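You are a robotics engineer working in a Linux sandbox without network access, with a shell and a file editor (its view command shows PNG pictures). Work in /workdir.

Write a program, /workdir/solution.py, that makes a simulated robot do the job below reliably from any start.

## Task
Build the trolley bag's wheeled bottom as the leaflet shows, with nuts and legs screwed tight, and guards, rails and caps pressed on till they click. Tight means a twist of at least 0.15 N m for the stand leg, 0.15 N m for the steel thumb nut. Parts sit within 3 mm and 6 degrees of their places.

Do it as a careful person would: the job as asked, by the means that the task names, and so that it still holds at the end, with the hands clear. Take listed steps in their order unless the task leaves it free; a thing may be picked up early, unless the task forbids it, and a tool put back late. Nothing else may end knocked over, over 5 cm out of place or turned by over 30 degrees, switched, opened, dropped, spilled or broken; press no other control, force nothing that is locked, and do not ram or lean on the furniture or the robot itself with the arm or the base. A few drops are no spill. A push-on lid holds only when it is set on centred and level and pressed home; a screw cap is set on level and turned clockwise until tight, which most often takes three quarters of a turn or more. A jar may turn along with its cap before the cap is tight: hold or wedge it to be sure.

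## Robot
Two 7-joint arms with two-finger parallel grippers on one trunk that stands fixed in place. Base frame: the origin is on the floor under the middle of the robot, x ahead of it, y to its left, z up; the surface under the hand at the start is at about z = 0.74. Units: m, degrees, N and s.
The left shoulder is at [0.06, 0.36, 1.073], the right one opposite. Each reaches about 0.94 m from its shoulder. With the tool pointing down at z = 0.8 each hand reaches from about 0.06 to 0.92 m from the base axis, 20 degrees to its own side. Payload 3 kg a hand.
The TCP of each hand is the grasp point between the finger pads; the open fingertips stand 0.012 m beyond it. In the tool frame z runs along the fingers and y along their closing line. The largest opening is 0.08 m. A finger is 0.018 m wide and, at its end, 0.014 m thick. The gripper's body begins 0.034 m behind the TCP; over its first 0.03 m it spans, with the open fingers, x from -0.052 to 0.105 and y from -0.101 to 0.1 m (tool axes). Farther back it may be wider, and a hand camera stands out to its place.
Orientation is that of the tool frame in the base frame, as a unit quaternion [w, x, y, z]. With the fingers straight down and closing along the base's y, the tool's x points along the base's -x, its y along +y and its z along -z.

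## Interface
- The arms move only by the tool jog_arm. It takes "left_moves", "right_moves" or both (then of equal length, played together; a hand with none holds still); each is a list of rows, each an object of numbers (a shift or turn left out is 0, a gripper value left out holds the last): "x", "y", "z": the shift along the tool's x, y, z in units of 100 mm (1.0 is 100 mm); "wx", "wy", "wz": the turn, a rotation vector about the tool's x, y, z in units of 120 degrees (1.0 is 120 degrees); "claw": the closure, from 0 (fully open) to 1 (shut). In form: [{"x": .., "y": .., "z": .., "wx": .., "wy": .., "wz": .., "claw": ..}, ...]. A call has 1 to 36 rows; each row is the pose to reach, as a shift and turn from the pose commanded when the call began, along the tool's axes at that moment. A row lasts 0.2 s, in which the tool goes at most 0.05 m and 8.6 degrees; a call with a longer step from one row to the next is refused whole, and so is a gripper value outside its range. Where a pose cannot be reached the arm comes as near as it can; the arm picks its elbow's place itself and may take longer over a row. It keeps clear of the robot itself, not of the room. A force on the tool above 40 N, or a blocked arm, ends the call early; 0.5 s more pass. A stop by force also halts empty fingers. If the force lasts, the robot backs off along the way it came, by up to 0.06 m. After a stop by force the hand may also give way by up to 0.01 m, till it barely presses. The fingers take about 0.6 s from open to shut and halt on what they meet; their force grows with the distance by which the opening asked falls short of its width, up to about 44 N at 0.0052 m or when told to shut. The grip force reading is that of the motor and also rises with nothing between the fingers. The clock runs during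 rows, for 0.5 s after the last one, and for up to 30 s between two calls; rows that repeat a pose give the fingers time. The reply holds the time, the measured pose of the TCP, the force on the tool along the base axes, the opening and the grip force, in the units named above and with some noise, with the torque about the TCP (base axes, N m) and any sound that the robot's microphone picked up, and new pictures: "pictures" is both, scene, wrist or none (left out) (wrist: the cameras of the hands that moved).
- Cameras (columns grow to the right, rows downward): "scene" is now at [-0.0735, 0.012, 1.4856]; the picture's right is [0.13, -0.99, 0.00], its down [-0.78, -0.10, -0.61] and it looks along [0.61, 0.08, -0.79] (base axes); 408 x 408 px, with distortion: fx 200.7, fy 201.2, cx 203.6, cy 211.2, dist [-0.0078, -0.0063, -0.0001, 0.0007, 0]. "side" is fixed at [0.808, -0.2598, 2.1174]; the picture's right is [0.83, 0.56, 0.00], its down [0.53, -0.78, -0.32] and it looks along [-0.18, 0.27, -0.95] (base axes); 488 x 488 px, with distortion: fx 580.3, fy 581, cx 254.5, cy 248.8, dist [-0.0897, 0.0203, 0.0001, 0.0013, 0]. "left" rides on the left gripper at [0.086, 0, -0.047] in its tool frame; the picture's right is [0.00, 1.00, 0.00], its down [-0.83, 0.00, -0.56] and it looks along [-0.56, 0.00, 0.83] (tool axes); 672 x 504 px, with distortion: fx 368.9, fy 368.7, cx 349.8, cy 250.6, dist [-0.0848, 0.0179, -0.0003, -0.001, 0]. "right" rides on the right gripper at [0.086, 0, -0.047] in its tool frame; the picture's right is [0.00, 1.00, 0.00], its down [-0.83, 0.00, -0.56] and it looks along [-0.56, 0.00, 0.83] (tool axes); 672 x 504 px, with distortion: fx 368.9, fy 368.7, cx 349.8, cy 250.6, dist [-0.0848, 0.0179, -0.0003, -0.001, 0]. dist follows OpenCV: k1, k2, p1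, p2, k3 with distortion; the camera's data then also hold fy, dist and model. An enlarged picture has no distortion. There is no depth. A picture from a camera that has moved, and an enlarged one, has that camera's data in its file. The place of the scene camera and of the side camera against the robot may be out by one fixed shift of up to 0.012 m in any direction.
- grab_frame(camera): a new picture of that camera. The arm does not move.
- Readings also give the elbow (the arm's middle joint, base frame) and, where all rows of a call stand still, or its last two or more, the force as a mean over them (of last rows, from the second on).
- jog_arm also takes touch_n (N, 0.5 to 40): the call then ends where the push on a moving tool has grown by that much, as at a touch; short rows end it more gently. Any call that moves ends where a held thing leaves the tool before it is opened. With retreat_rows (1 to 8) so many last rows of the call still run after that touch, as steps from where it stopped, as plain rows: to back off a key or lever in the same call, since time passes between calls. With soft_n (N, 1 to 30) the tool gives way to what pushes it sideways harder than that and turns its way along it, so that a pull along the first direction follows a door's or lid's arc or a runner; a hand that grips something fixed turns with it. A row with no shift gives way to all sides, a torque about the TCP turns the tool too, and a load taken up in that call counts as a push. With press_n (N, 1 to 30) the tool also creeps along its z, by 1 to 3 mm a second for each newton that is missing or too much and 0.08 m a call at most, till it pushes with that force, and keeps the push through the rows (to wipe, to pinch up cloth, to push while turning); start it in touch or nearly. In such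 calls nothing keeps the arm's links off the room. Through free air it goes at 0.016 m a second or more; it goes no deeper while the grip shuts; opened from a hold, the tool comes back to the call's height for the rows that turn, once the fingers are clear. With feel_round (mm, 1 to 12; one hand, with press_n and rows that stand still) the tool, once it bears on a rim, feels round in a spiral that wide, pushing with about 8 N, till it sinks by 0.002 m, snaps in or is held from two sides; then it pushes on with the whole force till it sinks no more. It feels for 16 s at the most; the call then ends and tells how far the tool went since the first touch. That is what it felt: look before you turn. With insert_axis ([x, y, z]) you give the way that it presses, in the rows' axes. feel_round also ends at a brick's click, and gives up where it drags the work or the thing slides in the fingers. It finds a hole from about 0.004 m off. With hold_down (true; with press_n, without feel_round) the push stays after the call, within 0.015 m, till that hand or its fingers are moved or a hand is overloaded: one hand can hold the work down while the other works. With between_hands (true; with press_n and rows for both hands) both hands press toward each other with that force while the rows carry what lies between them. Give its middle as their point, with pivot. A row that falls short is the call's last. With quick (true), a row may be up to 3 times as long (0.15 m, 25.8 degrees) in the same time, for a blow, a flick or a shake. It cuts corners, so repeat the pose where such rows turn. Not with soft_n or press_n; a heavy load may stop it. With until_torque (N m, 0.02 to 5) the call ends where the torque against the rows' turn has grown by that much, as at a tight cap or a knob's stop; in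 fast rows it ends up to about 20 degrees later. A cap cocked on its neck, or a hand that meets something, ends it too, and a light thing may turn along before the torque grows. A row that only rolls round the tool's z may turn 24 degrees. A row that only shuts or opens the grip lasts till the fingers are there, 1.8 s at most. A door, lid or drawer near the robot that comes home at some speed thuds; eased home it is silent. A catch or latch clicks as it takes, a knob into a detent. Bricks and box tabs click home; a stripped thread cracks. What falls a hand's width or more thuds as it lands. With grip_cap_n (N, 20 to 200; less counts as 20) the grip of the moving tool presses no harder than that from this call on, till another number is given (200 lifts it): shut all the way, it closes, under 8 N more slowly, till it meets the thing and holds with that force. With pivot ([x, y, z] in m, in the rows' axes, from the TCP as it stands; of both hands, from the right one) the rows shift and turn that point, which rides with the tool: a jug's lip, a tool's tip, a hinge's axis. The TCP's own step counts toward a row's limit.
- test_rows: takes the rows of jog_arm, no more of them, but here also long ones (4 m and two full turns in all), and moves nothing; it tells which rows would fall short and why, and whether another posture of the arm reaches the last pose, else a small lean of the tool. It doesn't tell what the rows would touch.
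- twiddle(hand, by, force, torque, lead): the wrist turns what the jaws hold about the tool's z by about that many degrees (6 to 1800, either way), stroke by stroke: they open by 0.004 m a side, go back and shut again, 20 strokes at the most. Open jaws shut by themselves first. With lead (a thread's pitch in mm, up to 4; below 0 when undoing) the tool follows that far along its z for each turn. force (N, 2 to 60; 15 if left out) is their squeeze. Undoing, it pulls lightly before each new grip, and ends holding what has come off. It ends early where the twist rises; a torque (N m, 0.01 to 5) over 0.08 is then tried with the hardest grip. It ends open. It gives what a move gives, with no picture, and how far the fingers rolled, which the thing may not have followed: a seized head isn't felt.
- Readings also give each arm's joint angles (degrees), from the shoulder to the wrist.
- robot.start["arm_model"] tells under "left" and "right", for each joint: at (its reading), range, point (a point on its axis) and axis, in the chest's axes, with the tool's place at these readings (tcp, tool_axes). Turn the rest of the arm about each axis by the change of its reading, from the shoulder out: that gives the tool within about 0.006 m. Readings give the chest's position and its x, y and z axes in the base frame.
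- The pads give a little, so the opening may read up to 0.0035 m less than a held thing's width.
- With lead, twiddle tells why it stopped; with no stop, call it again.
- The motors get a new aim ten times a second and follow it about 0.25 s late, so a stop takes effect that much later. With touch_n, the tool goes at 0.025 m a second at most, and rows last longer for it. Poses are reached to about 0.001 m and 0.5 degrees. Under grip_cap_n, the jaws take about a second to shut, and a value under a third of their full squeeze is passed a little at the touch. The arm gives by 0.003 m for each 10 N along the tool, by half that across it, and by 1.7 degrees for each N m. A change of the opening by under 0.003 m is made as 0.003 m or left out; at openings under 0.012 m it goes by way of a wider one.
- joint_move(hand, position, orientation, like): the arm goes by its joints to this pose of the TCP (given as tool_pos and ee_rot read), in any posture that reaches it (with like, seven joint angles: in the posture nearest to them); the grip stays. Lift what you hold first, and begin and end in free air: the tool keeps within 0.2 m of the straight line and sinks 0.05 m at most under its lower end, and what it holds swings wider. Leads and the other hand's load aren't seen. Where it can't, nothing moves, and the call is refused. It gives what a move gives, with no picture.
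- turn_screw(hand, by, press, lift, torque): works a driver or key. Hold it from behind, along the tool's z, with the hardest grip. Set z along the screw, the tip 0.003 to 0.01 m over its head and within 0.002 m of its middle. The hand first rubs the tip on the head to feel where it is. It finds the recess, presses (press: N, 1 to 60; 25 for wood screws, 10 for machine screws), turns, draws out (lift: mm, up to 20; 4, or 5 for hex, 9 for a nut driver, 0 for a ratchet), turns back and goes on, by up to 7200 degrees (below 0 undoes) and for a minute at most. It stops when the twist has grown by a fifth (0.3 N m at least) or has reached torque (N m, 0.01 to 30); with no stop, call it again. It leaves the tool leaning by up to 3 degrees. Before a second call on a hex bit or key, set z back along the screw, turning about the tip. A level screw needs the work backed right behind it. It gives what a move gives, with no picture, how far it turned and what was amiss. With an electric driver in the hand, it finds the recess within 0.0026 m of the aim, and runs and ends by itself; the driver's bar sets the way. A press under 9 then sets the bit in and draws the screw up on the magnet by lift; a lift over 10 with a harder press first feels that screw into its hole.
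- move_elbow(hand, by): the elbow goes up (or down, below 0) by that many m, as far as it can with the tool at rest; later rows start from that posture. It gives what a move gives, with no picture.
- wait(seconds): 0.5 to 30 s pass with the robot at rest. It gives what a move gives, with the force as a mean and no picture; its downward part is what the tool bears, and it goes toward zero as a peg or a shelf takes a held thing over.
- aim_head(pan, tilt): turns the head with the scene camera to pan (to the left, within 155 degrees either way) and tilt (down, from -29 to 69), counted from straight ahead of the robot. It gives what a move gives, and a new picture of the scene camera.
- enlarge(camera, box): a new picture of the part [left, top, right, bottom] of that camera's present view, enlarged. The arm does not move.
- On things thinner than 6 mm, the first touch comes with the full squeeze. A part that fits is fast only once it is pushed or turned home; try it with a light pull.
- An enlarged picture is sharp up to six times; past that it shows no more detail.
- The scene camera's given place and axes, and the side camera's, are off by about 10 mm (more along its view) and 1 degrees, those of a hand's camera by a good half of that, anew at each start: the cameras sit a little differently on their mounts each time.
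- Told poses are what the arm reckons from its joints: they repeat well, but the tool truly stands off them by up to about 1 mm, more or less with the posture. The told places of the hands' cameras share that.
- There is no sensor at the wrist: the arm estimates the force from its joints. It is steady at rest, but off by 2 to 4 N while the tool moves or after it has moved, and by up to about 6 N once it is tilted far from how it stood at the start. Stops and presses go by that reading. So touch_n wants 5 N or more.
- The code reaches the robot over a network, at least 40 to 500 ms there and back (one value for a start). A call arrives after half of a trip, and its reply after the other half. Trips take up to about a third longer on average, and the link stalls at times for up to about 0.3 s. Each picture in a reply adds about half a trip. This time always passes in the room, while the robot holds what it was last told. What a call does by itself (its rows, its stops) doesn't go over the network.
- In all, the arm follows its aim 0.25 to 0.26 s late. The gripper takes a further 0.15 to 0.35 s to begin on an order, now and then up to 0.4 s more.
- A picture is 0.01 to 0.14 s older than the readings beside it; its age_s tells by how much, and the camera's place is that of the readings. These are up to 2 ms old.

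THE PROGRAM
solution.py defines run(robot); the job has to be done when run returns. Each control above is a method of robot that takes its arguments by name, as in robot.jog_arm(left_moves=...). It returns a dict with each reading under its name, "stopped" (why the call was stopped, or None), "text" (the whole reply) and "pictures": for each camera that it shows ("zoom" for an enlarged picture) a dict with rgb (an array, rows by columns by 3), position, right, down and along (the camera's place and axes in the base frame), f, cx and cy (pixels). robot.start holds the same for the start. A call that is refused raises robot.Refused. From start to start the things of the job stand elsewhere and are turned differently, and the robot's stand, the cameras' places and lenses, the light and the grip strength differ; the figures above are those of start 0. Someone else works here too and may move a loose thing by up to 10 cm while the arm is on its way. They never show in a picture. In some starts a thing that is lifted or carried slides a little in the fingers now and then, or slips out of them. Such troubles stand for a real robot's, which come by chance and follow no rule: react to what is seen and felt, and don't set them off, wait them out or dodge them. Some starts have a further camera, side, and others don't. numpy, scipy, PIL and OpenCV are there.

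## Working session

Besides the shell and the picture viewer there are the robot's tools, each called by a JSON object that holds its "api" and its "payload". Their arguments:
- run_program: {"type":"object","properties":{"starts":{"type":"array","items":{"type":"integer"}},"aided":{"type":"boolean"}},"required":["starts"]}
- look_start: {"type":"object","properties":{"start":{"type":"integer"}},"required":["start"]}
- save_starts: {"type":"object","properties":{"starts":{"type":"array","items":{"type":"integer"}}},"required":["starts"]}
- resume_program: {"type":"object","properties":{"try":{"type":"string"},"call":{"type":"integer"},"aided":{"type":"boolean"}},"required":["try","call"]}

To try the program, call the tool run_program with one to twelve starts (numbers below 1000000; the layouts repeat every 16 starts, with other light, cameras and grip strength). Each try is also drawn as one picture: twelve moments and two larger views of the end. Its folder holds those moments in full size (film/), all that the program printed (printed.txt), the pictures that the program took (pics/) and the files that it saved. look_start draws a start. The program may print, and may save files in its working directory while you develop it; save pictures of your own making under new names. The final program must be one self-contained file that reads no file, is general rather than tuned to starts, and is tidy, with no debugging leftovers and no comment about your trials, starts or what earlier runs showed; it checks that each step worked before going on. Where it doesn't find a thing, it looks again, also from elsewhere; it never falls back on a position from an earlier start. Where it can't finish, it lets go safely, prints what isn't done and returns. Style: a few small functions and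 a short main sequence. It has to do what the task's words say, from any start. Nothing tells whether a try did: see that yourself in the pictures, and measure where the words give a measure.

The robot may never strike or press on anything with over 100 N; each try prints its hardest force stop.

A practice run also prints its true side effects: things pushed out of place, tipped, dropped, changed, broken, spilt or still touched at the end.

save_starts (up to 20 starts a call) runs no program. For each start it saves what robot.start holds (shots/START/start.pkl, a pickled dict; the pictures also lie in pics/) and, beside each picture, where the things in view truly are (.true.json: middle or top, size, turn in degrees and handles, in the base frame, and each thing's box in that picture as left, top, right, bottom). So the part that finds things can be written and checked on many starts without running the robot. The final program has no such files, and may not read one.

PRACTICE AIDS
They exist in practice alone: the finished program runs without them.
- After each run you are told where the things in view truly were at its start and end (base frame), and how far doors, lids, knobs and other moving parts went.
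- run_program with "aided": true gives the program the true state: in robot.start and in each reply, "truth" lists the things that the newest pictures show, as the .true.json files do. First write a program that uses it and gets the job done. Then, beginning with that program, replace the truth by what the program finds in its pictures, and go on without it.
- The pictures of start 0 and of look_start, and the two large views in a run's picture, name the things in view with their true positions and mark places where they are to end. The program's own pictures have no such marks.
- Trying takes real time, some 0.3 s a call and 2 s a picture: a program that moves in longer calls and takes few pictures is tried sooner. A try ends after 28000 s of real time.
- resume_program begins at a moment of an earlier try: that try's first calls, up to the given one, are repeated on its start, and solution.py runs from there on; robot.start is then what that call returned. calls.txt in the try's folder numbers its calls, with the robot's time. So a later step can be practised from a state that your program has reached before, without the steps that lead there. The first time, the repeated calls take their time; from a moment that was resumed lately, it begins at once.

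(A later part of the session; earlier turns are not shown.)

```bash
cd /workdir; wc -l src/*; cat src/f_job.py
```

```text
  181 src/a_geometry.py
  167 src/b_parts.py
  622 src/c_vision.py
  186 src/d_motion.py
  159 src/e_plan.py
  565 src/f_job.py
   50 src/z_dev.py
 1930 total


# ---------------------------------------------------------------- getting ready

ATTEMPTS = 6


def floor(bench, poses, load=()):
    """The height of the hand that clears everything at these poses; load: points of a held part, in the tool's axes."""
    points = np.vstack([hand_points(80), *load])
    heights = cv2.dilate(bench.heights(), disc(12 * MM))
    return 0.02 + max((heights[cells(p)] - p[:, 2]).max() for p in (apply(T, points) - (0, 0, T[2, 3]) for T in poses))


def fly(arm, bench, T, load=()):
    """Goes to T, just high enough to clear everything even if the load slides down in the fingers."""
    for afresh in (arm.twisted() and not len(load), True):
        if afresh:
            arm.park()
        arm.travel(T, min(1.05, floor(bench, [arm.pose, *arm.path(arm.route(T), 0.02)], load) + 0.015))
        if arm.at(T):
            return
    raise Trouble(f"the {arm.side} arm does not get to the place")


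def look_at(arm, bench, target, distance, pitch, swing=0):
    """A view of the target, taken with open fingers from a place clear of everything."""
    T = arm.vantage(target, distance, pitch, swing)
    fly(arm, bench, shift(z=max(0, floor(bench, [T]) - T[2, 3])) @ T)
    if arm.opening < 0.079:
        arm.grip(0.08)
    return arm.look()


def nearest(arms, point):
    return min(arms, key=lambda arm: norm(arm.shoulder - point))


def locate_base(arm):
    """Looks for the base from high up, from one place after another."""
    for x, y, swing in ((0.58, 0, 0), (0.62, 0.1, 40), (0.55, -0.1, -40), (0.72, 0, 0), (0.45, 0, 0)):
        arm.travel(arm.vantage(np.array([x, y, TABLE]), 0.55, 20, swing), 1.0)
        view = arm.look()
        base = find_base(view, mat_colour(view))
        if base is not None:
            return base
    raise Trouble("the base is not to be seen")


def calibrate(arm, base):
    """Measures how the arm's camera is mounted, and returns the base's pose as this arm sees it."""
    for attempt in range(3):
        TAG[0] = "cal"  #DEV
        base = locate_base(arm) if attempt or base is None else base
        views = []
        for distance, pitch, swing in ((0.3, 25, 0), (0.3, 25, -70), (0.19, 10, 70), (0.24, -15, 0)):
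            target = base[:3, 3] + (-0.02, 0.02 * arm.sign, 0)
            arm.travel(arm.vantage(target, distance, pitch, swing * arm.sign), 0.88)
            views.append(arm.look())
        error, base = hand_eye(views, base)
        for view in views:
            view.pose = view.told @ error
        log("cal", arm.side, untwist(error).round(4), base[:3, 3].round(4), [round(v.agreement(BASE, base)[0], 2) for v in views])  #DEV
        if min(support(view, BASE, base) for view in views) > 0.5:
            arm.mount_error, arm.white = error, mat_colour(views[0])
            return base
    raise Trouble(f"the {arm.side} camera could not be calibrated")


def survey(arm, bench, attempt=0):
    """Views of the bench on the arm's side; each attempt looks from other places."""
    TAG[0] = "survey"  #DEV
    views = []
    offset = 0.025 * min(attempt, 3) * np.array([np.cos(2.4 * attempt), np.sin(2.4 * attempt)])
    spots = [(0.1, 0.02), (0.09, 0.3), (-0.1, 0.3)] + [(-0.12, 0.05)] * (attempt > 0) + [(0, 0.5)] * (attempt > 1)
    for x, y in spots + offset:
        views.append(look_at(arm, bench, bench.base[:3, 3] + (x, y * arm.sign, -0.02), 0.36, 25))
        bench.colours(views[-1], arm.white)
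    return views


def get_ready(arms):
    """Calibrates both cameras on the base and takes stock of the bench."""
    bench, views = None, []
    for arm in arms:
        base = calibrate(arm, bench and bench.base)
        bench = bench or Bench(base)
        arm.frame = shift(*(bench.base - base)[:3, 3].clip(-6 * MM, 6 * MM))
        views += [(view, arm.white) for view in survey(arm, bench)]
    for view, white in views:
        bench.notice(view, white)
    log([(p.kind.name, round(p.trust, 2), round(tilt(p.kind, p.pose))) for p in bench.loose])  #DEV
    return bench


def find_base_again(arm, bench):
    TAG[0] = "base again"  #DEV
    for _ in range(3):
        if bench.follow_base(look_at(arm, bench, bench.base[:3, 3], 0.3, 25)):
            return
        base = locate_base(arm)
        bench.put_base(min(base, base @ turn("z", 180), key=lambda T: norm(T - bench.base)))
    raise Trouble("the base cannot be made out")


def hunt(arms, bench, kind, spot, attempt):
    """Looks closely at a spot from two sides for a part that may lie there in any way."""
    TAG[0] = "hunt " + kind.name  #DEV
    point = np.array([*spot, bench.ground()[cells(spot)] + 15 * MM])
    arm, known = nearest(arms, point), [p for p in bench.loose if p.trust > 0.55]
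    screens = bench.built() + [(p.shape, p.pose) for p in known if norm(p.middle - point) < 0.2]
    views = [look_at(arm, bench, point, 0.24, pitch, swing).behind(screens)
             for pitch, swing in ((25, 0), (-3, (0, 45, -45)[attempt % 3]))]
    part = bench.likeliest(kind, search(kind, point, views, 0.08), views)
    log("hunt", kind.name, (point * 1e3).round(), (part.middle * 1e3).round(), round(tilt(kind, part.pose)), round(part.trust, 2))  #DEV
    if part.trust > 0.47:
        bench.enter(replace(part, pose=facing(kind, part.pose, np.eye(4))))


def look_round(arms, bench, kind, attempt):
    """Finds the loose parts anew. One that is lost is sought where it left the hand, then wherever something strange lies."""
    views = [(view, arm.white) for arm in sorted(arms, key=Arm.parked) for view in survey(arm, bench, attempt)]
    for view, white in views:
        bench.notice(view, white)
    log([(p.kind.name, round(p.trust, 2), round(tilt(p.kind, p.pose))) for p in bench.loose])  #DEV
    if bench.lost(kind):
        places = bench.let_go[kind][::-1] or [bench.base[:2, 3]]
        strangers = [spot for view, white in views for spot in bench.strangers(view, white, kind)]
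        spots = places[:1] + sorted(strangers + places, key=lambda spot: norm(spot - places[0]))
        for _ in range(4 + attempt):
            if spots and bench.lost(kind):
                with suppress(Trouble):
                    hunt(arms, bench, kind, spots[0], attempt)
                spots = [spot for spot in spots if norm(spot - spots[0]) > 0.05]


# ---------------------------------------------------------------- taking and setting

def settled(kind, T):
    """A measured pose, set exactly level where it is so within what the pictures can tell."""
    stance = turn("x", kind.rests[0])
    T = tidied(kind, T)
    if kind.name == "wheel":
        T = T if T[2, 1] > 0 else T @ turn("z", 180)
    level = levelled(T @ inv(stance)) @ stance
    level = shift(*apply(T, kind.shape.middle) - apply(level, kind.shape.middle)) @ level
    return level if abs(apply(T - level, kind.shape.corners)[:, 2]).max() < 2.3 * MM else T


def measure(bench, part, views):
    """Fits a part's pose to several views, which have to show it there; it may also lie in some other way."""
    kind, views = part.kind, [view.behind(bench.near(part.middle, part)) for view in views]
    rolls = [0] + [180] * (180 in kind.rests) + [90, 270] * (kind.shape is RAIL)
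    starts = [part.pose @ about(kind.shape.middle, turn("x", roll)) for roll in rolls]
    seen = bench.likeliest(kind, [fit(kind.shape, T, views, (3, 3, 3, 5, 5, 5), WIDE[2:]) for T in starts], views)
    if seen.trust < 0.5:
        log("searching", round(seen.trust, 2))  #DEV
        seen = bench.likeliest(kind, [seen.pose, *search(kind, part.middle, views, 0.03)], views)
    log("measure", kind.name, (seen.middle * 1e3).round(1), round(tilt(kind, settled(kind, facing(kind, seen.pose, part.pose))), 1), round(seen.trust, 2), [round(support(v, kind.shape, seen.pose), 2) for v in views])  #DEV
    record("measure", kind, seen.pose, views)  #DEV
    bench.loose.remove(part)
    if seen.trust < 0.42:
        raise Trouble(f"the {kind.name} is not where it was seen")
    part.pose, part.trust = settled(kind, facing(kind, seen.pose, part.pose)), seen.trust
    bench.enter(part)


def inspect(arm, bench, part):
    """Looks at a part from close by and from two sides; returns it as now seen, and the views."""
    TAG[0] = "inspect " + part.kind.name  #DEV
    views = [look_at(arm, bench, part.middle, 0.2, 22)]
    bench.notice(views[0], arm.white)
    found = [p for p in bench.lying(part.kind) if norm(p.middle - part.middle) < 0.03]
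    part = min(found, key=lambda p: norm(p.middle - part.middle), default=part)
    bench.loose += [] if found else [part]
    views.append(look_at(arm, bench, part.middle, 0.17, -8))
    measure(bench, part, views)
    return part, views


def above(tool, by):
    """A tool pose drawn back upward, square to the fingers' closing line."""
    return shift(*by * unit(np.array([0, 0, 1]) - tool[2, 1] * tool[:3, 1])) @ tool


def approach(arms, bench, part, seat, attempt):
    """Brings a hand over a part, having measured it; returns the part and its next move."""
    arm = nearest(arms, part.middle)
    part, views = inspect(arm, bench, part)
    for _ in range(3):
        planned = part.pose
        move = Planner(arms, bench, part, attempt).next_move(planned, bench.base @ seat.pose)
        if not move:
            raise Trouble(f"there is no way to bring the {part.kind.name} to its place")
        log("plan", move.arm.side, move.final, move.arm.angles(planned @ move.spin @ move.grasp.tool).round(), move.arm.angles(bench.base @ move.goal @ move.grasp.tool).round(), (move.goal[:3, 3] * 1e3).round(), round(tilt(part.kind, move.goal)), move.grasp.cost, move.stroke, bool(move.relay))  #DEV
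        if move.arm is not arm:
            arm, views = move.arm, [look_at(move.arm, bench, part.middle, 0.2, 15)]
        tool = planned @ move.spin @ move.grasp.tool
        fly(arm, bench, above(tool, 0.05))
        TAG[0] = "over " + part.kind.name  #DEV
        views.append(arm.look())
        measure(bench, part, views)
        move.spin = min(spins(part.kind), key=lambda s: norm(part.pose @ s @ move.grasp.tool - tool))
        if norm(untwist(inv(tool) @ part.pose @ move.spin @ move.grasp.tool)[3:]) < np.radians(10):
            return part, move
    raise Trouble(f"the {part.kind.name} cannot be made out")


def close_on(arm, tool, width):
    """Lets the open fingers down to a pose and shuts them on a thing of this width in mm; returns how they miss it."""
    if abs(arm.opening / MM - width - 7) > 2:
        arm.grip((width + 7) * MM)
    arm.go(above(tool, 0.024))
    arm.settle(above(tool, 0.024))
    arm.go(tool, step=4 * MM, touch_n=9)
    if norm(arm.pose[:3, 3] - tool[:3, 3]) > 2.5 * MM:
        raise Trouble("the fingers do not get down to the part")
    miss = untwist(inv(arm.pose) @ tool)
    arm.grip(0)
    log("taken", round(arm.opening / MM - width, 1), (miss * (1e3, 1e3, 1e3, 57, 57, 57)).round(1))  #DEV
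    if not arm.holds(width):
        raise Trouble("the fingers have missed the part")
    return twist(miss * (1, 0, 1, 0, 1, 0))


def release(arm, width):
    """Opens the fingers just enough, and rises."""
    arm.grip(max(width * MM, arm.opening * (arm.opening > (width + 8) * MM)) + 7 * MM)
    clear = above(arm.pose, 0.035)
    arm.go(clear)
    if arm.pose[2, 3] < clear[2, 3] - 3 * MM:
        arm.go(clear)


def in_hand(view, kind, held):
    """A held part's pose in the tool's axes, measured again. Small shifts along the line of sight count less."""
    expected = view.tool @ held
    starts = [expected, view.slide(kind.shape, expected, 30, view.tool[:3, 1])]
    pose, _ = best_fit(kind.shape, starts, view, (1.5, 0.3, 1.5, 0.6, 2, 0.3), axes=view.tool)
    slip = untwist(inv(view.tool) @ pose @ inv(held))
    record("hover", kind, pose, [view])  #DEV
    log("held", kind.name, (slip * (1e3, 1e3, 1e3, 57, 57, 57)).round(1), round(support(view, kind.shape, pose), 2))  #DEV
    if support(view, kind.shape, pose) < 0.38 or norm(slip[:3]) > 5 * MM or norm(slip[3:]) > np.radians(10):
        raise Trouble(f"the {kind.name} has slipped in the fingers")
    return shift(-0.6 * slip[0].clip(-MM, MM)) @ twist(slip) @ held


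def carry(arm, bench, kind, held, pose):
    """Carries a part to a pose and looks at it there; returns how it is then held, and the view."""
    arm.go(above(arm.pose, 0.02))
    fly(arm, bench, pose @ inv(held), apply(held, kind.shape.points))
    TAG[0] = "hover " + kind.name  #DEV
    view = arm.look()
    return in_hand(view, kind, held), view


def hand_over(bench, kind, move, held):
    """Passes a held part to the other hand, to which the move then belongs; returns how that hand holds it."""
    giver, taker, meeting = move.arm, move.arm.other, shift(0.5, 0, 0.94)
    meeting[:3, :3] = Rotation.align_vectors([(0, -arm.sign, -1) for arm in (giver, taker)],
                                             [g.tool[:3, 2] for g in (move.grasp, move.relay)])[0].as_matrix()
    held, view = carry(giver, bench, kind, held, meeting)
    tool = view.tool @ held @ move.relay.tool
    try:
        if taker.go(above(tool, 0.16), above(tool, 0.06)) or not taker.at(above(tool, 0.06)):
            raise Trouble(f"the other hand does not get at the {kind.name}")
        held = close_on(taker, tool, move.relay.width) @ inv(move.relay.tool)
        move.arm, move.grasp = taker, move.relay
    finally:
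        release(move.arm.other, 45)
        move.arm.other.go(above(move.arm.other.pose, 0.13))
    return held


def hover(bench, kind, move, held):
    """Carries a part to above its goal and looks again at both; returns how it is held, and where it has to go."""
    held, view = carry(move.arm, bench, kind, held, shift(z=(kind.lead + 22) * MM) @ bench.base @ move.goal)
    view = view.behind([(kind.shape, view.tool @ held)])
    if not bench.follow_base(view) and move.final:
        raise Trouble("the base has moved")
    goal = bench.base @ move.goal
    for shape, cradle in bench.built():
        if shape is CRADLE and norm((cradle - goal)[:2, 3]) < 5 * MM:
            seen = view.behind([(s, T) for s, T in bench.built() if s in (NUT, WHEEL)])
            host = fit(CRADLE, cradle, [seen], (0.5, 0.5, 0.2, 0.05, 0.05, 0.5))
            log("host", (untwist(inv(cradle) @ host) * (1e3, 1e3, 1e3, 57, 57, 57)).round(1), np.round(seen.agreement(CRADLE, host), 2))  #DEV
            goal = host @ inv(cradle) @ goal
    return held, goal


def lower(arm, tool, lead):
    """Lets the hand down to a pose, from lead mm above it, till it bears; returns by how many mm it falls short."""
    start = shift(z=(lead + 3) * MM) @ tool
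    arm.go(start)
    if not arm.settle(start):
        raise Trouble(f"the {arm.side} arm does not get to the place")
    arm.go(shift(z=tool[2, 3] - arm.pose[2, 3] - 4 * MM) @ arm.pose, step=1.5 * MM, touch_n=7)
    log("lowered", ((arm.pose[:3, 3] - tool[:3, 3]) * 1e3).round(1))  #DEV
    return (arm.pose[2, 3] - tool[2, 3]) / MM


def push(arm, force, **options):
    """Pushes straight down for a moment."""
    arm.jog([{"z": 0}] * 6, press_n=force, insert_axis=(-arm.pose[2, :3]).tolist(), **options)


def set_on(bench, kind, move, held):
    """Lowers a held part to its goal, feeling for the pins where it has to.

    Returns the goal as last seen, and by how many mm the part stays above it.
    """
    play = kind.play if move.final else 5 + kind.drop
    for _ in range(3):
        held, place = hover(bench, kind, move, held)
        tool = place @ inv(held)
        short = lower(move.arm, tool, kind.lead)
        if short > play and move.final:
            push(move.arm, 12, feel_round=3)
            short = (move.arm.pose[2, 3] - tool[2, 3]) / MM
            log("felt", ((move.arm.pose[:3, 3] - tool[:3, 3]) * 1e3).round(1))  #DEV
        if short <= play or move.arm.clicked:
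            return place, short
    raise Trouble(f"the {kind.name} does not go down to its place")


def put_back(arm, bench, part, tool):
    """Sets a held part down where the hand, at this pose, took it."""
    arm.go(above(arm.pose, 0.02))
    fly(arm, bench, shift(z=0.03) @ tool, apply(inv(tool) @ part.pose, part.shape.points))
    lower(arm, tool, 20)
    bench.loose.append(part)


# ---------------------------------------------------------------- fastening

def swing(tool, axis, degrees):
    """A tool pose turned clockwise about the upright axis through a point, or about its own z if that is all but it."""
    if angle(tool[:3, 2], (0, 0, -1)) < 2.5:
        return tool @ turn("z", degrees)
    return about(axis, turn("z", -degrees)) @ tool


def stroke_poses(tool, axis, stroke):
    steps = int(np.ceil(stroke / (20 if angle(tool[:3, 2], (0, 0, -1)) < 2.5 else 8.4)))
    return [swing(tool, axis, a) for a in np.linspace(0, stroke, steps + 1)]


def wind(move, axis):
    """Makes as many strokes as one call holds, bearing down on the way there; True where the twist stopped it."""
    there = stroke_poses(move.arm.pose, axis, move.stroke)
    rows = move.arm.rows([shift(z=-2 * MM) @ T for T in (*there, there[-1])] + there[::-1] + there[:1])
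    rows[len(there)]["claw"], rows[-1]["claw"] = 1 - (move.grasp.width + 6) / 80, 1
    return bool(move.arm.jog(rows * (36 // len(rows)), until_torque=0.25))


def tighten(bench, seat, move, axis):
    """Turns on in small steps. The part is tight where it resists for long, forces the fingers apart or turns the base."""
    arm, twists, openings = move.arm, [], []

    def base_heading():
        bench.follow_base(arm.look([(seat.shape, bench.base @ seat.pose)]))
        return heading(bench.base)

    TAG[0] = "tighten"  #DEV
    arm.jog(arm.rows([shift(z=-2 * MM) @ arm.pose]))
    start = base_heading()
    for step in range(1, int(min(move.stroke, 75) / 3) + 1):
        arm.jog(arm.rows([swing(arm.pose, axis, 3)]))
        twists.append(arm.read("wrist_torque")[2])
        openings.append(arm.opening)
        resists = sum(twists[-6:]) / 6 > 0.3
        spreads = step > 2 and openings[-2] > min(openings[:-1]) + 0.15 * MM and max(twists[-4:]) > 0.27
        drags = (step % 5 == 0 or sum(twists[-2:]) / 2 > 0.22) and (start - base_heading() + 180) % 360 > 181.3
        if resists or spreads or drags:
            break
    log("tight" if resists or spreads or drags else "loose", seat.kind.name, int(resists), int(spreads), int(drags), round(start - heading(bench.base), 1), *[f"{t * 100:.0f}/{o * 1e4 % 100:.0f}" for t, o in zip(twists, openings)])  #DEV
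    return resists or spreads or drags


def screw(bench, seat, move):
    """Turns a part that stands on its thread till it is tight, and looks at it between the turns."""
    arm, width, gaps, wound, stopped = move.arm, move.grasp.width, [], False, False
    while len(gaps) < 30:
        TAG[0] = "screw"  #DEV
        gaps.append(bench.gap(seat, arm.look()))
        if gaps[-1] is None:
            raise Trouble(f"the {seat.kind.name} is not on its thread")
        place = bench.base @ move.goal
        try:
            close_on(arm, shift(z=1.5 * MM) @ place @ move.grasp.tool, width)
            wound = not (wound and gaps[-1] < (2 if stopped else 1.0))
            if wound:
                stopped = any(wind(move, place[:3, 3]) for _ in range(int(np.clip(gaps[-1] / 1.2, 1, 3))))
            elif tighten(bench, seat, move, place[:3, 3]):
                return
        finally:
            release(arm, width)
    raise Trouble(f"the {seat.kind.name} does not get tight")


def press(arm):
    """Presses a held part down, harder and harder, till it clicks."""
    for force in (15, 22, 30):
        if not arm.clicked:
            push(arm, force)
            log("pressed", force, arm.clicked, (arm.pose[:3, 3] * 1e3).round(1))  #DEV
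    if not arm.clicked:
        raise Trouble("the part does not click home")


# ---------------------------------------------------------------- the job

def transfer(bench, part, seat, move):
    """Carries out a move and lets go; on its seat the part is first pressed home or started on its thread."""
    arm, kind = move.arm, part.kind
    try:
        held = close_on(arm, part.pose @ move.spin @ move.grasp.tool, move.grasp.width) @ inv(move.grasp.tool)
        bench.loose.remove(part)
        origin, arm.clicked = arm.pose, False
        try:
            if move.relay:
                held = hand_over(bench, kind, move, held)
                arm, part.pose = move.arm, bench.base @ move.goal
                origin, arm.clicked = part.pose @ move.grasp.tool, False
            place, short = set_on(bench, kind, move, held)
            if move.final and kind.shape is NUT and short < 3.5:
                part.pose = upturned(part.pose)
                raise Trouble("the nut slides over its thread, so it is the wrong way up")
        except Trouble:
            if arm.opening > 4 * MM:
                put_back(arm, bench, part, origin)
            raise
        if move.final and kind.finish == "screw":
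            arm.jog(arm.rows(stroke_poses(shift(z=-MM) @ arm.pose, place[:3, 3], move.stroke)), until_torque=0.35)
        if move.final and kind.finish == "click":
            press(arm)
            seat.fast = True
    finally:
        bench.let_go[kind].append(arm.pose[:2, 3])
        release(arm, move.grasp.width)
    return Part(kind, place)


def bring(arms, bench, seat, attempt):
    """Brings a loose part to its seat, by way of other places where it has to be turned over or passed on."""
    alike = bench.lying(seat.kind)
    if not alike:
        raise Trouble(f"no {seat.kind.name} is to be seen")
    alike.sort(key=lambda p: -p.trust - 0.2 * (norm(p.middle - bench.base[:3, 3]) < 0.17))
    part = alike[attempt // 2 % len(alike)]
    for _ in range(7):
        part, move = approach(arms, bench, part, seat, attempt)
        part = transfer(bench, part, seat, move)
        if move.final:
            return move
        bench.loose.append(part)
    raise Trouble(f"the {seat.kind.name} does not stay upright")


def resume(arms, bench, seat, attempt):
    """Takes stock after a failed step; returns a move for going on where the part is on its seat, else None."""
    arm = nearest(arms, (bench.base @ seat.pose)[:3, 3])
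    find_base_again(arm, bench)
    TAG[0] = "seat"  #DEV
    middle = apply(bench.base @ seat.pose, seat.shape.middle)
    views = [look_at(arm, bench, middle, 0.17, 5 * (attempt % 3), swing) for swing in (35, -35)]
    gaps, place = [bench.gap(seat, view) for view in views], bench.base @ seat.pose
    there = None not in gaps and {"screw": True, "click": False, "": min(gaps) < 2.5}[seat.kind.finish]
    if not (there or seat.fast):
        return look_round(arms, bench, seat.kind, attempt)
    bench.loose = [p for p in bench.loose if norm(p.middle - middle) > 0.015]
    move = Planner(arms, bench, seat, attempt).next_move(place, place)
    if not (move and move.final):
        raise Trouble(f"there is no way to get at the {seat.kind.name}")
    fly(move.arm, bench, above(bench.base @ move.goal @ move.grasp.tool, 0.04), apply(inv(move.grasp.tool), seat.shape.points))
    return move


def mount(arms, bench, seat, attempt):
    """Puts a part on its seat and fastens it; it counts as mounted only where it is then seen there."""
    move = attempt and resume(arms, bench, seat, attempt) or bring(arms, bench, seat, attempt)
    if seat.kind.finish == "screw" and not seat.fast:
        screw(bench, seat, move)
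        seat.fast = True
    TAG[0] = "check " + seat.kind.name  #DEV
    gap = bench.gap(seat, move.arm.look())
    if gap is None or gap > 2.5:
        seat.fast &= seat.kind.finish == "click"
        raise Trouble(f"the {seat.kind.name} does not sit in its place")
    bench.mounted.append(seat)


def within_reach(arms, bench):
    """The base's pose, drawn toward the robot as far as it takes for an upright hand to reach every nut."""
    for pull in np.arange(0, 0.08, 0.005):
        base = shift(-pull) @ bench.base
        tools = np.array([tool_pose(apply(base, np.array([x, y, 20]) * MM), 0) for x, y in CRADLE_STUDS])
        if np.min([arm.strain(tools) for arm in arms], 0).max() < 0.3:
            break
    return base


def slide_base(arms, bench, target, attempt):
    """Draws the base across the mat by one of its cradles, unless it is near the target already."""
    def arrived():
        return norm((bench.base - target)[:3, 3]) < 12 * MM and abs(heading(inv(target) @ bench.base)) < 10

    if attempt:
        find_base_again(min(arms, key=Arm.parked), bench)
    if arrived():
        return
    TAG[0] = "slide"  #DEV
    grips = [p.pose @ shift(z=0.028) @ DOWN for p in bench.mounted if p.shape is CRADLE]
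    arm, grip = min(product(arms, grips), key=lambda c: c[0].strain(np.array([bench.base, target]) @ c[1]).max())
    fly(arm, bench, above(bench.base @ grip, 0.05))
    if not bench.follow_base(arm.look()):
        raise Trouble("the base has moved")
    try:
        close_on(arm, bench.base @ grip, 45)
        arm.go(shift(z=arm.pose[2, 3] - (target @ grip)[2, 3]) @ target @ grip, step=4 * MM, touch_n=15)
        bench.put_base(arm.pose @ inv(grip))
    finally:
        release(arm, 45)
    find_base_again(arm, bench)
    if not arrived():
        raise Trouble("the base does not slide into place")


def persist(step, *arguments):
    """Carries out a step, and begins it again where it fails."""
    for attempt in range(ATTEMPTS):
        try:
            return step(*arguments, attempt)
        except Trouble as trouble:
            print(f"Trying again: {trouble}.")
            log("TROUBLE", trouble)  #DEV
    return log("GIVING UP")  #DEV
    raise Trouble("a step keeps failing")


def build(arms, bench, todo):
    """Mounts the parts in the leaflet's order. For the screwing, the base is drawn within reach if need be."""
    home = bench.base
    home = HOME.setdefault(0, home)  #DEV
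    while todo:
        dump(20 - len(todo), arms, bench, home=home)  #DEV
        kind = todo[0].kind
        if kind.name == "nut" and bench.missing(kind) == 4:
            persist(slide_base, arms, bench, within_reach(arms, bench))
        if kind.name == "wheel" and bench.missing(kind) == 2:
            persist(slide_base, arms, bench, home)
        persist(mount, arms, bench, todo[0])
        todo.pop(0)


def run(robot):
    arms = [Arm(robot, "right"), Arm(robot, "left")]
    arms[0].other, arms[1].other = arms[::-1]
    todo = leaflet()
    try:
        build(arms, get_ready(arms), todo)
    except Trouble as trouble:
        print(f"Stopped, as {trouble}. Not done: {', '.join(seat.kind.name for seat in todo)}.")
    for arm in arms:
        arm.park()
```

```bash
cd /workdir; cat src/b_parts.py src/e_plan.py
```

```text
# ---------------------------------------------------------------- the kit (mm)

SIGNS = list(product((1, -1), repeat=2))
LEG_STUDS = [(-76, 108), (-76, -108)]
CRADLE_STUDS = [(x, y) for y in (108, -108) for x in (87, -13)]
HANDLE_PINS = [(-58, 54), (-58, -54)]
RAIL_PINS = [(x, y) for x in (80, 44) for y in (45, -45)]
BASE_HEIGHT, BOARD_HEIGHT = 27.7 * MM, 8 * MM

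STUDS = [(x, y, 17.9) for x, y in LEG_STUDS] + [(x, y, 13.9) for x, y in CRADLE_STUDS]
BASE = Shape([np.vstack([slab(214.5 - 2 * d, 289.5 - 2 * d, 17.8 - d, -24.5, -z, x=1.8)
                         for d, z in ((0, 3.9), (0.52, 1.95), (1.95, 0.52), (3.9, 0))])]
             + [pin(x, y, 3.9, 0, 13) for x, y in HANDLE_PINS] + [pin(x, y, 2.9, 0, 11.5) for x, y in RAIL_PINS],
             [(x, y, z, 3, 1) for x, y, z in STUDS], [pin(x, y, 4, 0, z - 0.1) for x, y, z in STUDS], step=4)

HORN = [(4.6, 29.1), (19.8, 29.1), (17.5, 40.4), (7.1, 40.4), (4.6, 36.4)]
CRADLE = Shape([slab(128, 52, 10, 0, 5)] + paired(
    prism([(-26, 4), (26, 4), (19.8, 29.1), (-19.8, 29.1)], 12.5, 22.5), prism(HORN, 12.5, 22.5),
    prism(HORN, -22.5, -12.5), pin(-12.5, 18, 2.7, 40.4, 48.5)), [(x, 0, 5, 4.7, 1) for x in (50, -50)])
NUT = Shape([lathe((11.8, 0), (12.4, 1), (12.4, 11.1), (11.8, 12.1))], [(0, 0, 12.1, 4.15, 1), (0, 0, 0, 4.15, -1)])
PLATE = Shape([slab(134, 58, 8, 0, 4)], [(45 * a, 18 * b, 4, 3.7, 1) for a, b in SIGNS])
RAIL = Shape([np.vstack([slab(123.5 - 2 * d, 14.8 - 2 * d, 5.7 - d, z, 13.7 - z) for d, z in ((0, 1.1), (0.3, 0.3), (1.1, 0))])],
             [(x, 0, 0, 3, -1) for x in (45, -45)])
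HANDLE = Shape([box(-28, 28, -9.7, 9.7, 19.6, 27.2)] + paired(
    slab(26, 24, 5, 0, 4.3, x=54), prism([(28, 27.2), (25, 19.6), (42.4, 4.3), (35.4, 0.5)], -9.7, 9.7)),
    [(x, 0, 4.3, 4.7, 1) for x in (54, -54)])
CAP = Shape([lathe((9.4, 0), (9.4, 9.9), (7.1, 12.5))], [(0, 0, 0, 4, -1)])
COLLAR = Shape([lathe((18, 0), (18, 7.3), (16.5, 8.8))], [(0, 0, 8.8, 4.6, 1), (0, 0, 0, 4.6, -1)])
LEG = Shape([lathe((13.6, 0), (13.6, 44.5)), lathe((12.4, 44.5), (12.4, 49), (12, 50.5), (10.9, 51.6), (9.4, 52))],
            [(0, 0, 0, 4.3, -1)])
WHEEL = Shape([lathe(*[(r, k * z) for k in (1, -1) for r, z in ((27, 4.7), (25.9, 6.8), (23.2, 10.4))]),
               lathe((3.3, -22), (3.3, 22), n=16)], [(0, 0, 10.4 * k, 18, k) for k in (1, -1)])
GUARD = Shape(paired(slab(72, 52, 8, 0, 8.5).clip((-36, 12.5, 0)), box(28.3, 36, -12.5, 12.5, 0, 8.5)),
              [(-12.5 * k, 18 * k, z, 3, up) for k in (1, -1) for z, up in ((8.5, 1), (0, -1))])


@dataclass
class Hold:
    """A way to grip a part, across its width unless turned."""
    width: float
    height: float  # of the contact
    over: float  # how far the fingertips reach past the contact
    lean: int = 40  # how far the hand may lean, about the fingers' closing line
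    yaw: int = 0
    aside: float = 0  # how far off the part's middle it grips
    cost: float = 0
    rough: bool = False  # whether it only serves to lay the part down elsewhere
    side: int = 0  # how far round the part's length the hand stands from its top


@dataclass(eq=False)
class Kind:
    """A kind of part and how it is handled."""
    name: str
    shape: Shape
    colour: str
    rests: tuple  # the rolls about its x axis in which it can lie; it is mounted in the first
    holds: list
    lead: float  # how far above its seat it meets what guides it
    play: float = 2.5  # how far above its seat it may come to bear, once guided
    round: bool = False
    finish: str = ""
    drop: float = 0  # how far above its place it may be let go


def along(hold, fair, far):
    """A hold at a part's middle, and the same farther out."""
    return [hold, replace(hold, aside=fair, cost=hold.cost + 8), replace(hold, aside=far, cost=hold.cost + 12, rough=True)]


def at_end(width, height, over, aside, side):
    """A hold by which a part that has fallen over is passed from hand to hand."""
    return Hold(width, height, over, 20, 0, aside, 8, True, side)


KINDS = {k.name: k for k in (
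    Kind("cradle", CRADLE, "grey", (0, 90, 180), [
        Hold(45, 25, 9), Hold(46.5, 25, 8, 120, 90, 17.5, 8, True), at_end(52, 2.5, 1.6, 48, 0),
        at_end(5, 2.5, -8, 50, 90), at_end(52, 2.5, 5, 48, 180)], 14),
    Kind("nut", NUT, "grey", (0, 90), [Hold(24.6, 6, 3, 180)], 9, 11, True, "screw"),
    Kind("kick plate", PLATE, "grey", (0,), along(Hold(58, 2, 5), 28, 50), 11.5, 8.5, drop=6),
    Kind("rail", RAIL, "grey", (0, 90, 180), [
        *along(Hold(14.7, 6.9, 5), 36, 52), at_end(13.9, 6.9, 5, 48, 90), at_end(14.7, 6.9, 5, 48, 180)],
        7.5, 3, False, "click"),
    Kind("handle", HANDLE, "teal", (0, 90), [Hold(19.4, 23.5, 9), at_end(19.4, 23.5, 9, 17, 0), at_end(4.3, 2.1, 4, 57, 90)], 13),
    Kind("cap", CAP, "red", (0, 90, 180), [Hold(18.8, 6, 4.5, 180)], 8.7, 3, True, "click"),
    Kind("collar", COLLAR, "red", (0, 90, 180), [Hold(35.4, 4.4, 3.4, 180)], 18, 2.5, True),
    Kind("leg", LEG, "grey", (0, 90, 180), [Hold(26.6, 36, 9, 180)], 9, 7.3, True, "screw"),
    Kind("wheel", WHEEL, "orange", (90, 30), [Hold(20.8, 21, 6), Hold(54, 0, 6, yaw=90, cost=3)], 17, 4.5, True, drop=2),
    Kind("guard", GUARD, "red", (0, 90, 180), [
        Hold(52, 4.3, 3.3, 180), Hold(72, 4.3, 3.3, 180, 90, cost=3), Hold(52, 4.3, 3.3, 180, 0, 22, 12, True),
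        Hold(72, 4.3, 3.3, 180, 90, 17, 14, True)], 18, 3, False, "click"))}
DESK = Shape([box(0, 2000, -1000, 1000, 0, TABLE / MM)], step=999)
SHELL = Kind("base", BASE, "grey", (0,), [], 0)


@dataclass(eq=False)
class Part:
    kind: Kind
    pose: np.ndarray
    trust: float = 1.0
    fast: bool = False  # whether it has clicked home or been screwed tight

    @property
    def shape(self):
        return self.kind.shape

    @property
    def middle(self):
        return apply(self.pose, self.shape.middle)


def tilt(kind, T):
    """How far a part is from standing as it does when mounted."""
    return angle((T @ turn("x", -kind.rests[0]))[:3, 2], (0, 0, 1))


def upturned(T):
    """A nut's pose, turned over."""
    return T @ about(NUT.middle, turn("x", 180))


def facing(kind, T, like):
    """A nut looks the same from both sides, so its pose is taken to be the one that faces most like another."""
    return upturned(T) if kind.shape is NUT and T[:3, 2] @ like[:3, 2] < 0 else T


def leaflet():
    """The parts in the order of the leaflet, each with its pose in the base's axes."""
    def at(name, spots, z, yaw=0):
        kind = KINDS[name]
        return [Part(kind, shift(x * MM, y * MM, z * MM) @ turn("z", yaw) @ turn("x", kind.rests[0])) for x, y in spots]

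    cradles = [(37, 108), (37, -108)]
    return (at("cradle", cradles, 0) + at("nut", CRADLE_STUDS, 5) + at("kick plate", [(62, 0)], 0, 90)
            + at("rail", [(80, 0), (44, 0)], 4, 90) + at("handle", [(-58, 0)], 0, 90) + at("cap", HANDLE_PINS, 4.3)
            + at("collar", LEG_STUDS, 0) + at("leg", LEG_STUDS, 9.2) + at("wheel", cradles, 34.6)
            + at("guard", cradles, 41.6))


# ---------------------------------------------------------------- the hand (mm, tool axes)

def fingers(opening, spare=0):
    """The shape of the two fingers at an opening given in m."""
    y, w = opening / MM / 2, 9.5 + spare
    tip = box(-w, w, y - spare, y + 14 + spare, -9, 12 + spare)
    shank = np.vstack([box(-w, w, y + 8, y + 14 + spare, -9, 8), box(-w - 2, w + 2, y + 10, y + 27 + spare, -36, -29)])
    return Shape(paired(tip, shank), step=99)


@lru_cache(maxsize=None)
def hand_points(width):
    """Points on the hand's underside and edges, with its fingers opened to pass a thing of this width in mm."""
    y = min(width / 2 + 3.5, 40)
    finger = [cage(-9, 9, y, y + 14, -9, 12, 2.5), cage(-10, 10, y + 8, y + 19, -19, -9, 5),
              cage(-11, 11, y + 10, y + 26, -34, -19, 6)]
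    body = [cage(-23, 23, -103, 103, -110, -33.5, 8), cage(-54, -22, -19, 19, -84, -41, 9),
            cage(78, 108, -24, 24, -85, -49, 9), cage(-48, 48, -48, 48, -160, -110, 25),
            cage(-60, 60, -60, 60, -280, -160, 40)]
    return (np.vstack(paired(*finger) + body) * MM).astype(np.float32)


PADS = Shape([box(-9.35, 8.15, 40.3 * k, 49.85 * k, -4.7, 10.65) for k in (1, -1)], step=1)
DOWN = turn("y", 180)
CAMERA = shift(0.086, 0, -0.047) @ turn("y", -34.22) @ turn("z", 90)



# ---------------------------------------------------------------- planning

STOP_COST, RELAY_COST = 10, 20
EDGE_SPOTS = [(x, k * (145 - d)) for k in (1, -1) for d in (15, 19) for x in (-42, -50)]
EDGE_SPOTS += [(d - 105, y) for d in (15, 19) for y in (-70, 0, 70)]
SPOTS = EDGE_SPOTS + [(x, y) for x in (-6, 60) for y in (0, 50, -50)] + [(-148, y) for y in (0, 50, -50, 100, -100)]
SPOTS += [(-100, y) for y in (225, -225, 310, -310)]


@dataclass(eq=False)
class Grasp:
    tool: np.ndarray  # the tool's pose in the part's axes
    width: float
    cost: float
    rough: bool


@dataclass(eq=False)
class Move:
    """An arm takes a part and puts it at a goal, given in the base's axes; that is its seat if the move is final."""
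    arm: Arm
    grasp: Grasp
    spin: np.ndarray  # the turn of the part onto itself that brings it under the grasp
    goal: np.ndarray
    final: bool
    stroke: float = 0  # how far the hand can turn the part on its seat
    relay: Grasp = None  # the grasp with which the other hand takes the part over on the way


def variants(kind, hold):
    """The grasps of one hold. A leaning finger grips with its lower corner, and at the upper end of the part."""
    upright, middle, z = turn("x", -kind.rests[0]), kind.shape.middle[2] / MM, hold.height
    leans = range(-min(hold.lean, 170), hold.lean + 1, 10)
    rolls = (0, 3, -3) if hold.lean < 90 and not kind.round else (0,)
    for lean, roll, x, side in product(leans, rolls, {hold.aside, -hold.aside}, {hold.side, -hold.side % 360}):
        height = middle + (z - middle) * np.clip(2 * np.cos(np.radians(lean)), -1, 1)
        corner = 5 * np.sin(np.radians(2 * lean)) * (height < 10)
        contact = upright @ turn("z", hold.yaw) @ shift(x * MM, 0, height * MM)
        tool = contact @ turn("x", side) @ turn("y", lean) @ turn("x", roll) @ DOWN
        depths = [(k * hold.over, 3 - 3 * k) for k in (1, 0.6, 0.2)] + [(3.3 - z, 7)] * (3.3 < z < 7 and lean % 180 == 0)
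        for depth, cost in depths:
            reach = shift(corner * MM, 0, (depth + hold.width / 2 * abs(np.radians(roll)) - 12) * MM)
            yield Grasp(tool @ reach, hold.width, hold.cost + cost + abs(roll), hold.rough)


@lru_cache(maxsize=None)
def grasps(kind):
    return [grasp for hold in kind.holds for grasp in variants(kind, hold)]


@lru_cache(maxsize=None)
def relays(kind):
    """The cost of passing a part from each grasp to each other; the hands stand crosswise, one beside the other."""
    x, axes = np.array([g.tool[0, 3] for g in grasps(kind)]), np.array([g.tool[:3, 2] for g in grasps(kind)])
    square = abs(axes[:, 0]) < 0.01
    crosswise = np.outer(square, square) & (abs(axes @ axes.T) < 0.01) & (abs(x[:, None] - x) > 0.07)
    return np.where(crosswise, RELAY_COST + np.array([g.cost for g in grasps(kind)]), np.inf)


def spins(kind):
    """The turns that leave a part looking the same and standing the same way."""
    stance = turn("x", kind.rests[0])
    step = 15 if kind.round and kind.rests[0] == 0 else 180
    return np.array([inv(stance) @ turn("z", a) @ stance for a in range(0, 360, step)])


class Planner:
    """Chooses arms and grasps for one part among the other things on the bench; later attempts choose more freely."""

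    def __init__(self, arms, bench, part, attempt=0):
        self.arms, self.bench, self.kind = arms, bench, part.kind
        self.grasps, self.spins = grasps(part.kind), spins(part.kind)
        self.grasp_costs = np.array([g.cost for g in self.grasps])
        self.whim = lambda shape, rng=np.random.default_rng(attempt): min(attempt, 4) * rng.random(shape)
        heights = bench.heights(without=part).astype(np.float32)
        self.margins = [(cv2.erode(heights, disc(CELL)), 25)]
        self.margins += [(cv2.dilate(heights, disc(m * CELL)), cost) for m, cost in ((0, 5), (1, 1.5), (3, 0))]
        self.wrist_floor = cv2.dilate(heights, np.ones((61, 61))) + 0.07

    def crowding(self, tools, width):
        """What it costs that the hand comes near things at these poses; infinite where it touches them."""
        costs, i = np.full(len(tools), np.inf), np.arange(len(tools))
        tools = tools.astype(np.float32)
        points = hand_points(width) @ tools[:, :3, :3].transpose(0, 2, 1) + tools[:, None, :3, 3]
        for heights, cost in self.margins:
            i = i[(points[i, :, 2] - heights[cells(points[i])]).min(1) > 0.6 * MM]
            costs[i] = cost
        return costs

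    def effort(self, arm, tools):
        """What it costs an arm to stand at these poses and to rise from them; infinite where it cannot."""
        strain, wrist = np.maximum(arm.strain(tools), arm.strain(shift(z=0.08) @ tools)), arm.wrist(tools, upward=0)
        cost = 3 * strain ** 2 + abs(arm.angles(tools)[0] - arm.bearing(tools[:, :3, 3])) / 120
        return np.where((strain <= 1) & (wrist[:, 2] > self.wrist_floor[cells(wrist)]), cost, np.inf)

    def costs(self, poses, lean_cost=lambda lean: lean / 15, steepest=64):
        """The cost of holding the part at each pose with each arm and each grasp."""
        costs = np.full((len(poses), len(self.arms), len(self.grasps)), np.inf)
        for g, grasp in enumerate(self.grasps):
            tools = poses @ grasp.tool
            lean = angle(tools[:, :3, 2], (0, 0, -1))
            i = np.flatnonzero((lean < steepest) & (abs(tools[:, 2, 1]) < 0.62))
            costs[i, :, g] = np.transpose([self.effort(arm, tools[i]) + lean_cost(lean[i]) for arm in self.arms])
            i = i[costs[i, :, g].min(1) < np.inf]
            costs[i, :, g] += self.crowding(tools[i], grasp.width)[:, None]
        return costs + self.whim(costs.shape)

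    def mountings(self, seat):
        """The costs at the seat by (stroke, spin, arm, grasp), and those strokes."""
        poses = shift(z=self.kind.drop * MM) @ seat @ self.spins
        if self.kind.finish != "screw":
            return self.costs(poses, lambda lean: lean / 6, 41)[None], [0]
        costs, steps = self.costs(poses, lambda lean: lean ** 2 / 14, 21), np.arange(3, 11)
        return np.array([np.max([np.roll(costs, k, 0) for k in range(n + 1)], 0) + 12 / n for n in steps]), 15 * steps

    def stands(self):
        """The ways to lay the part on a free and flat spot, each as the list of poses that look the same."""
        shape, ground, found = self.kind.shape, self.bench.ground(), []
        firm = grown(self.bench.on_mat(), -12 * MM)
        lowest, highest = cv2.erode(ground * firm, disc(3 * CELL)), self.margins[-1][0]
        for spot, roll in product(SPOTS, [roll for roll in self.kind.rests if roll % 90 == 0]):
            x, y, _ = apply(self.bench.base, np.array([*spot, 0]) * MM)
            z = ground[cells((x, y))]
            for yaw in range(0, 360 if roll % 180 else 1 if self.kind.round else 180, 15):
                poses = resting(shape, roll, heading(self.bench.base) + yaw, x, y, z) @ self.spins
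                under = cells(apply(poses[0], shape.points))
                if highest[under].max() - lowest[under].min() < MM:
                    found.append(poses[abs(poses[:, 2, 1]) < 0.01] if len(poses) > 2 else poses)
        return found

    def next_move(self, pose, seat):
        """The first move on the cheapest way from a pose to the seat, or None."""
        picks, (mountings, strokes) = self.costs(pose @ self.spins), self.mountings(seat)
        start, finish = picks.min(0) + self.grasp_costs, mountings.min((0, 1)) + 2 * self.grasp_costs
        onward = finish = np.where([g.rough for g in self.grasps], np.inf, finish)
        stands = self.stands() if (start + finish).min() > start.min() + finish.min() + STOP_COST else []
        if stands:
            poses, ends, drop = np.concatenate(stands), np.cumsum([len(s) for s in stands])[:-1], self.kind.drop
            places = {z: np.split(self.costs(shift(z=z * MM) @ poses), ends) for z in {drop, 0}}
            setting, taking = (np.array([p.min(0) for p in places[z]]) for z in (drop, 0))
            for _ in range(4):
                stops = setting + STOP_COST + (taking + self.grasp_costs + onward).min((1, 2), keepdims=True)
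                passings = relays(self.kind) + stops.min(0)[::-1, None]
                onward = np.min([finish, stops.min(0), passings.min(2)], 0)
        a, g = np.unravel_index((start + onward).argmin(), start.shape)
        log("cost", round((start + onward)[a, g], 1), "direct", round((start + finish).min(), 1), "start", round(start.min(), 1), "finish", round(finish.min(), 1), len(stands))  #DEV
        if start[a, g] + onward[a, g] == np.inf:
            return None
        pick = self.arms[a], self.grasps[g], self.spins[picks[:, a, g].argmin()]
        if onward[a, g] < finish[a, g]:
            passed = onward[a, g] < stops[:, a, g].min()
            a, g = (1 - a, passings[a, g].argmin()) if passed else (a, g)
            n = stops[:, a, g].argmin()
            goal = inv(self.bench.base) @ stands[n][places[drop][n][:, a, g].argmin()]
            return Move(*pick, goal, False, relay=self.grasps[g] if passed else None)
        k, s = np.unravel_index(mountings[..., a, g].argmin(), mountings.shape[:2])
        return Move(*pick, inv(self.bench.base) @ seat @ self.spins[s], True, strokes[k])
```

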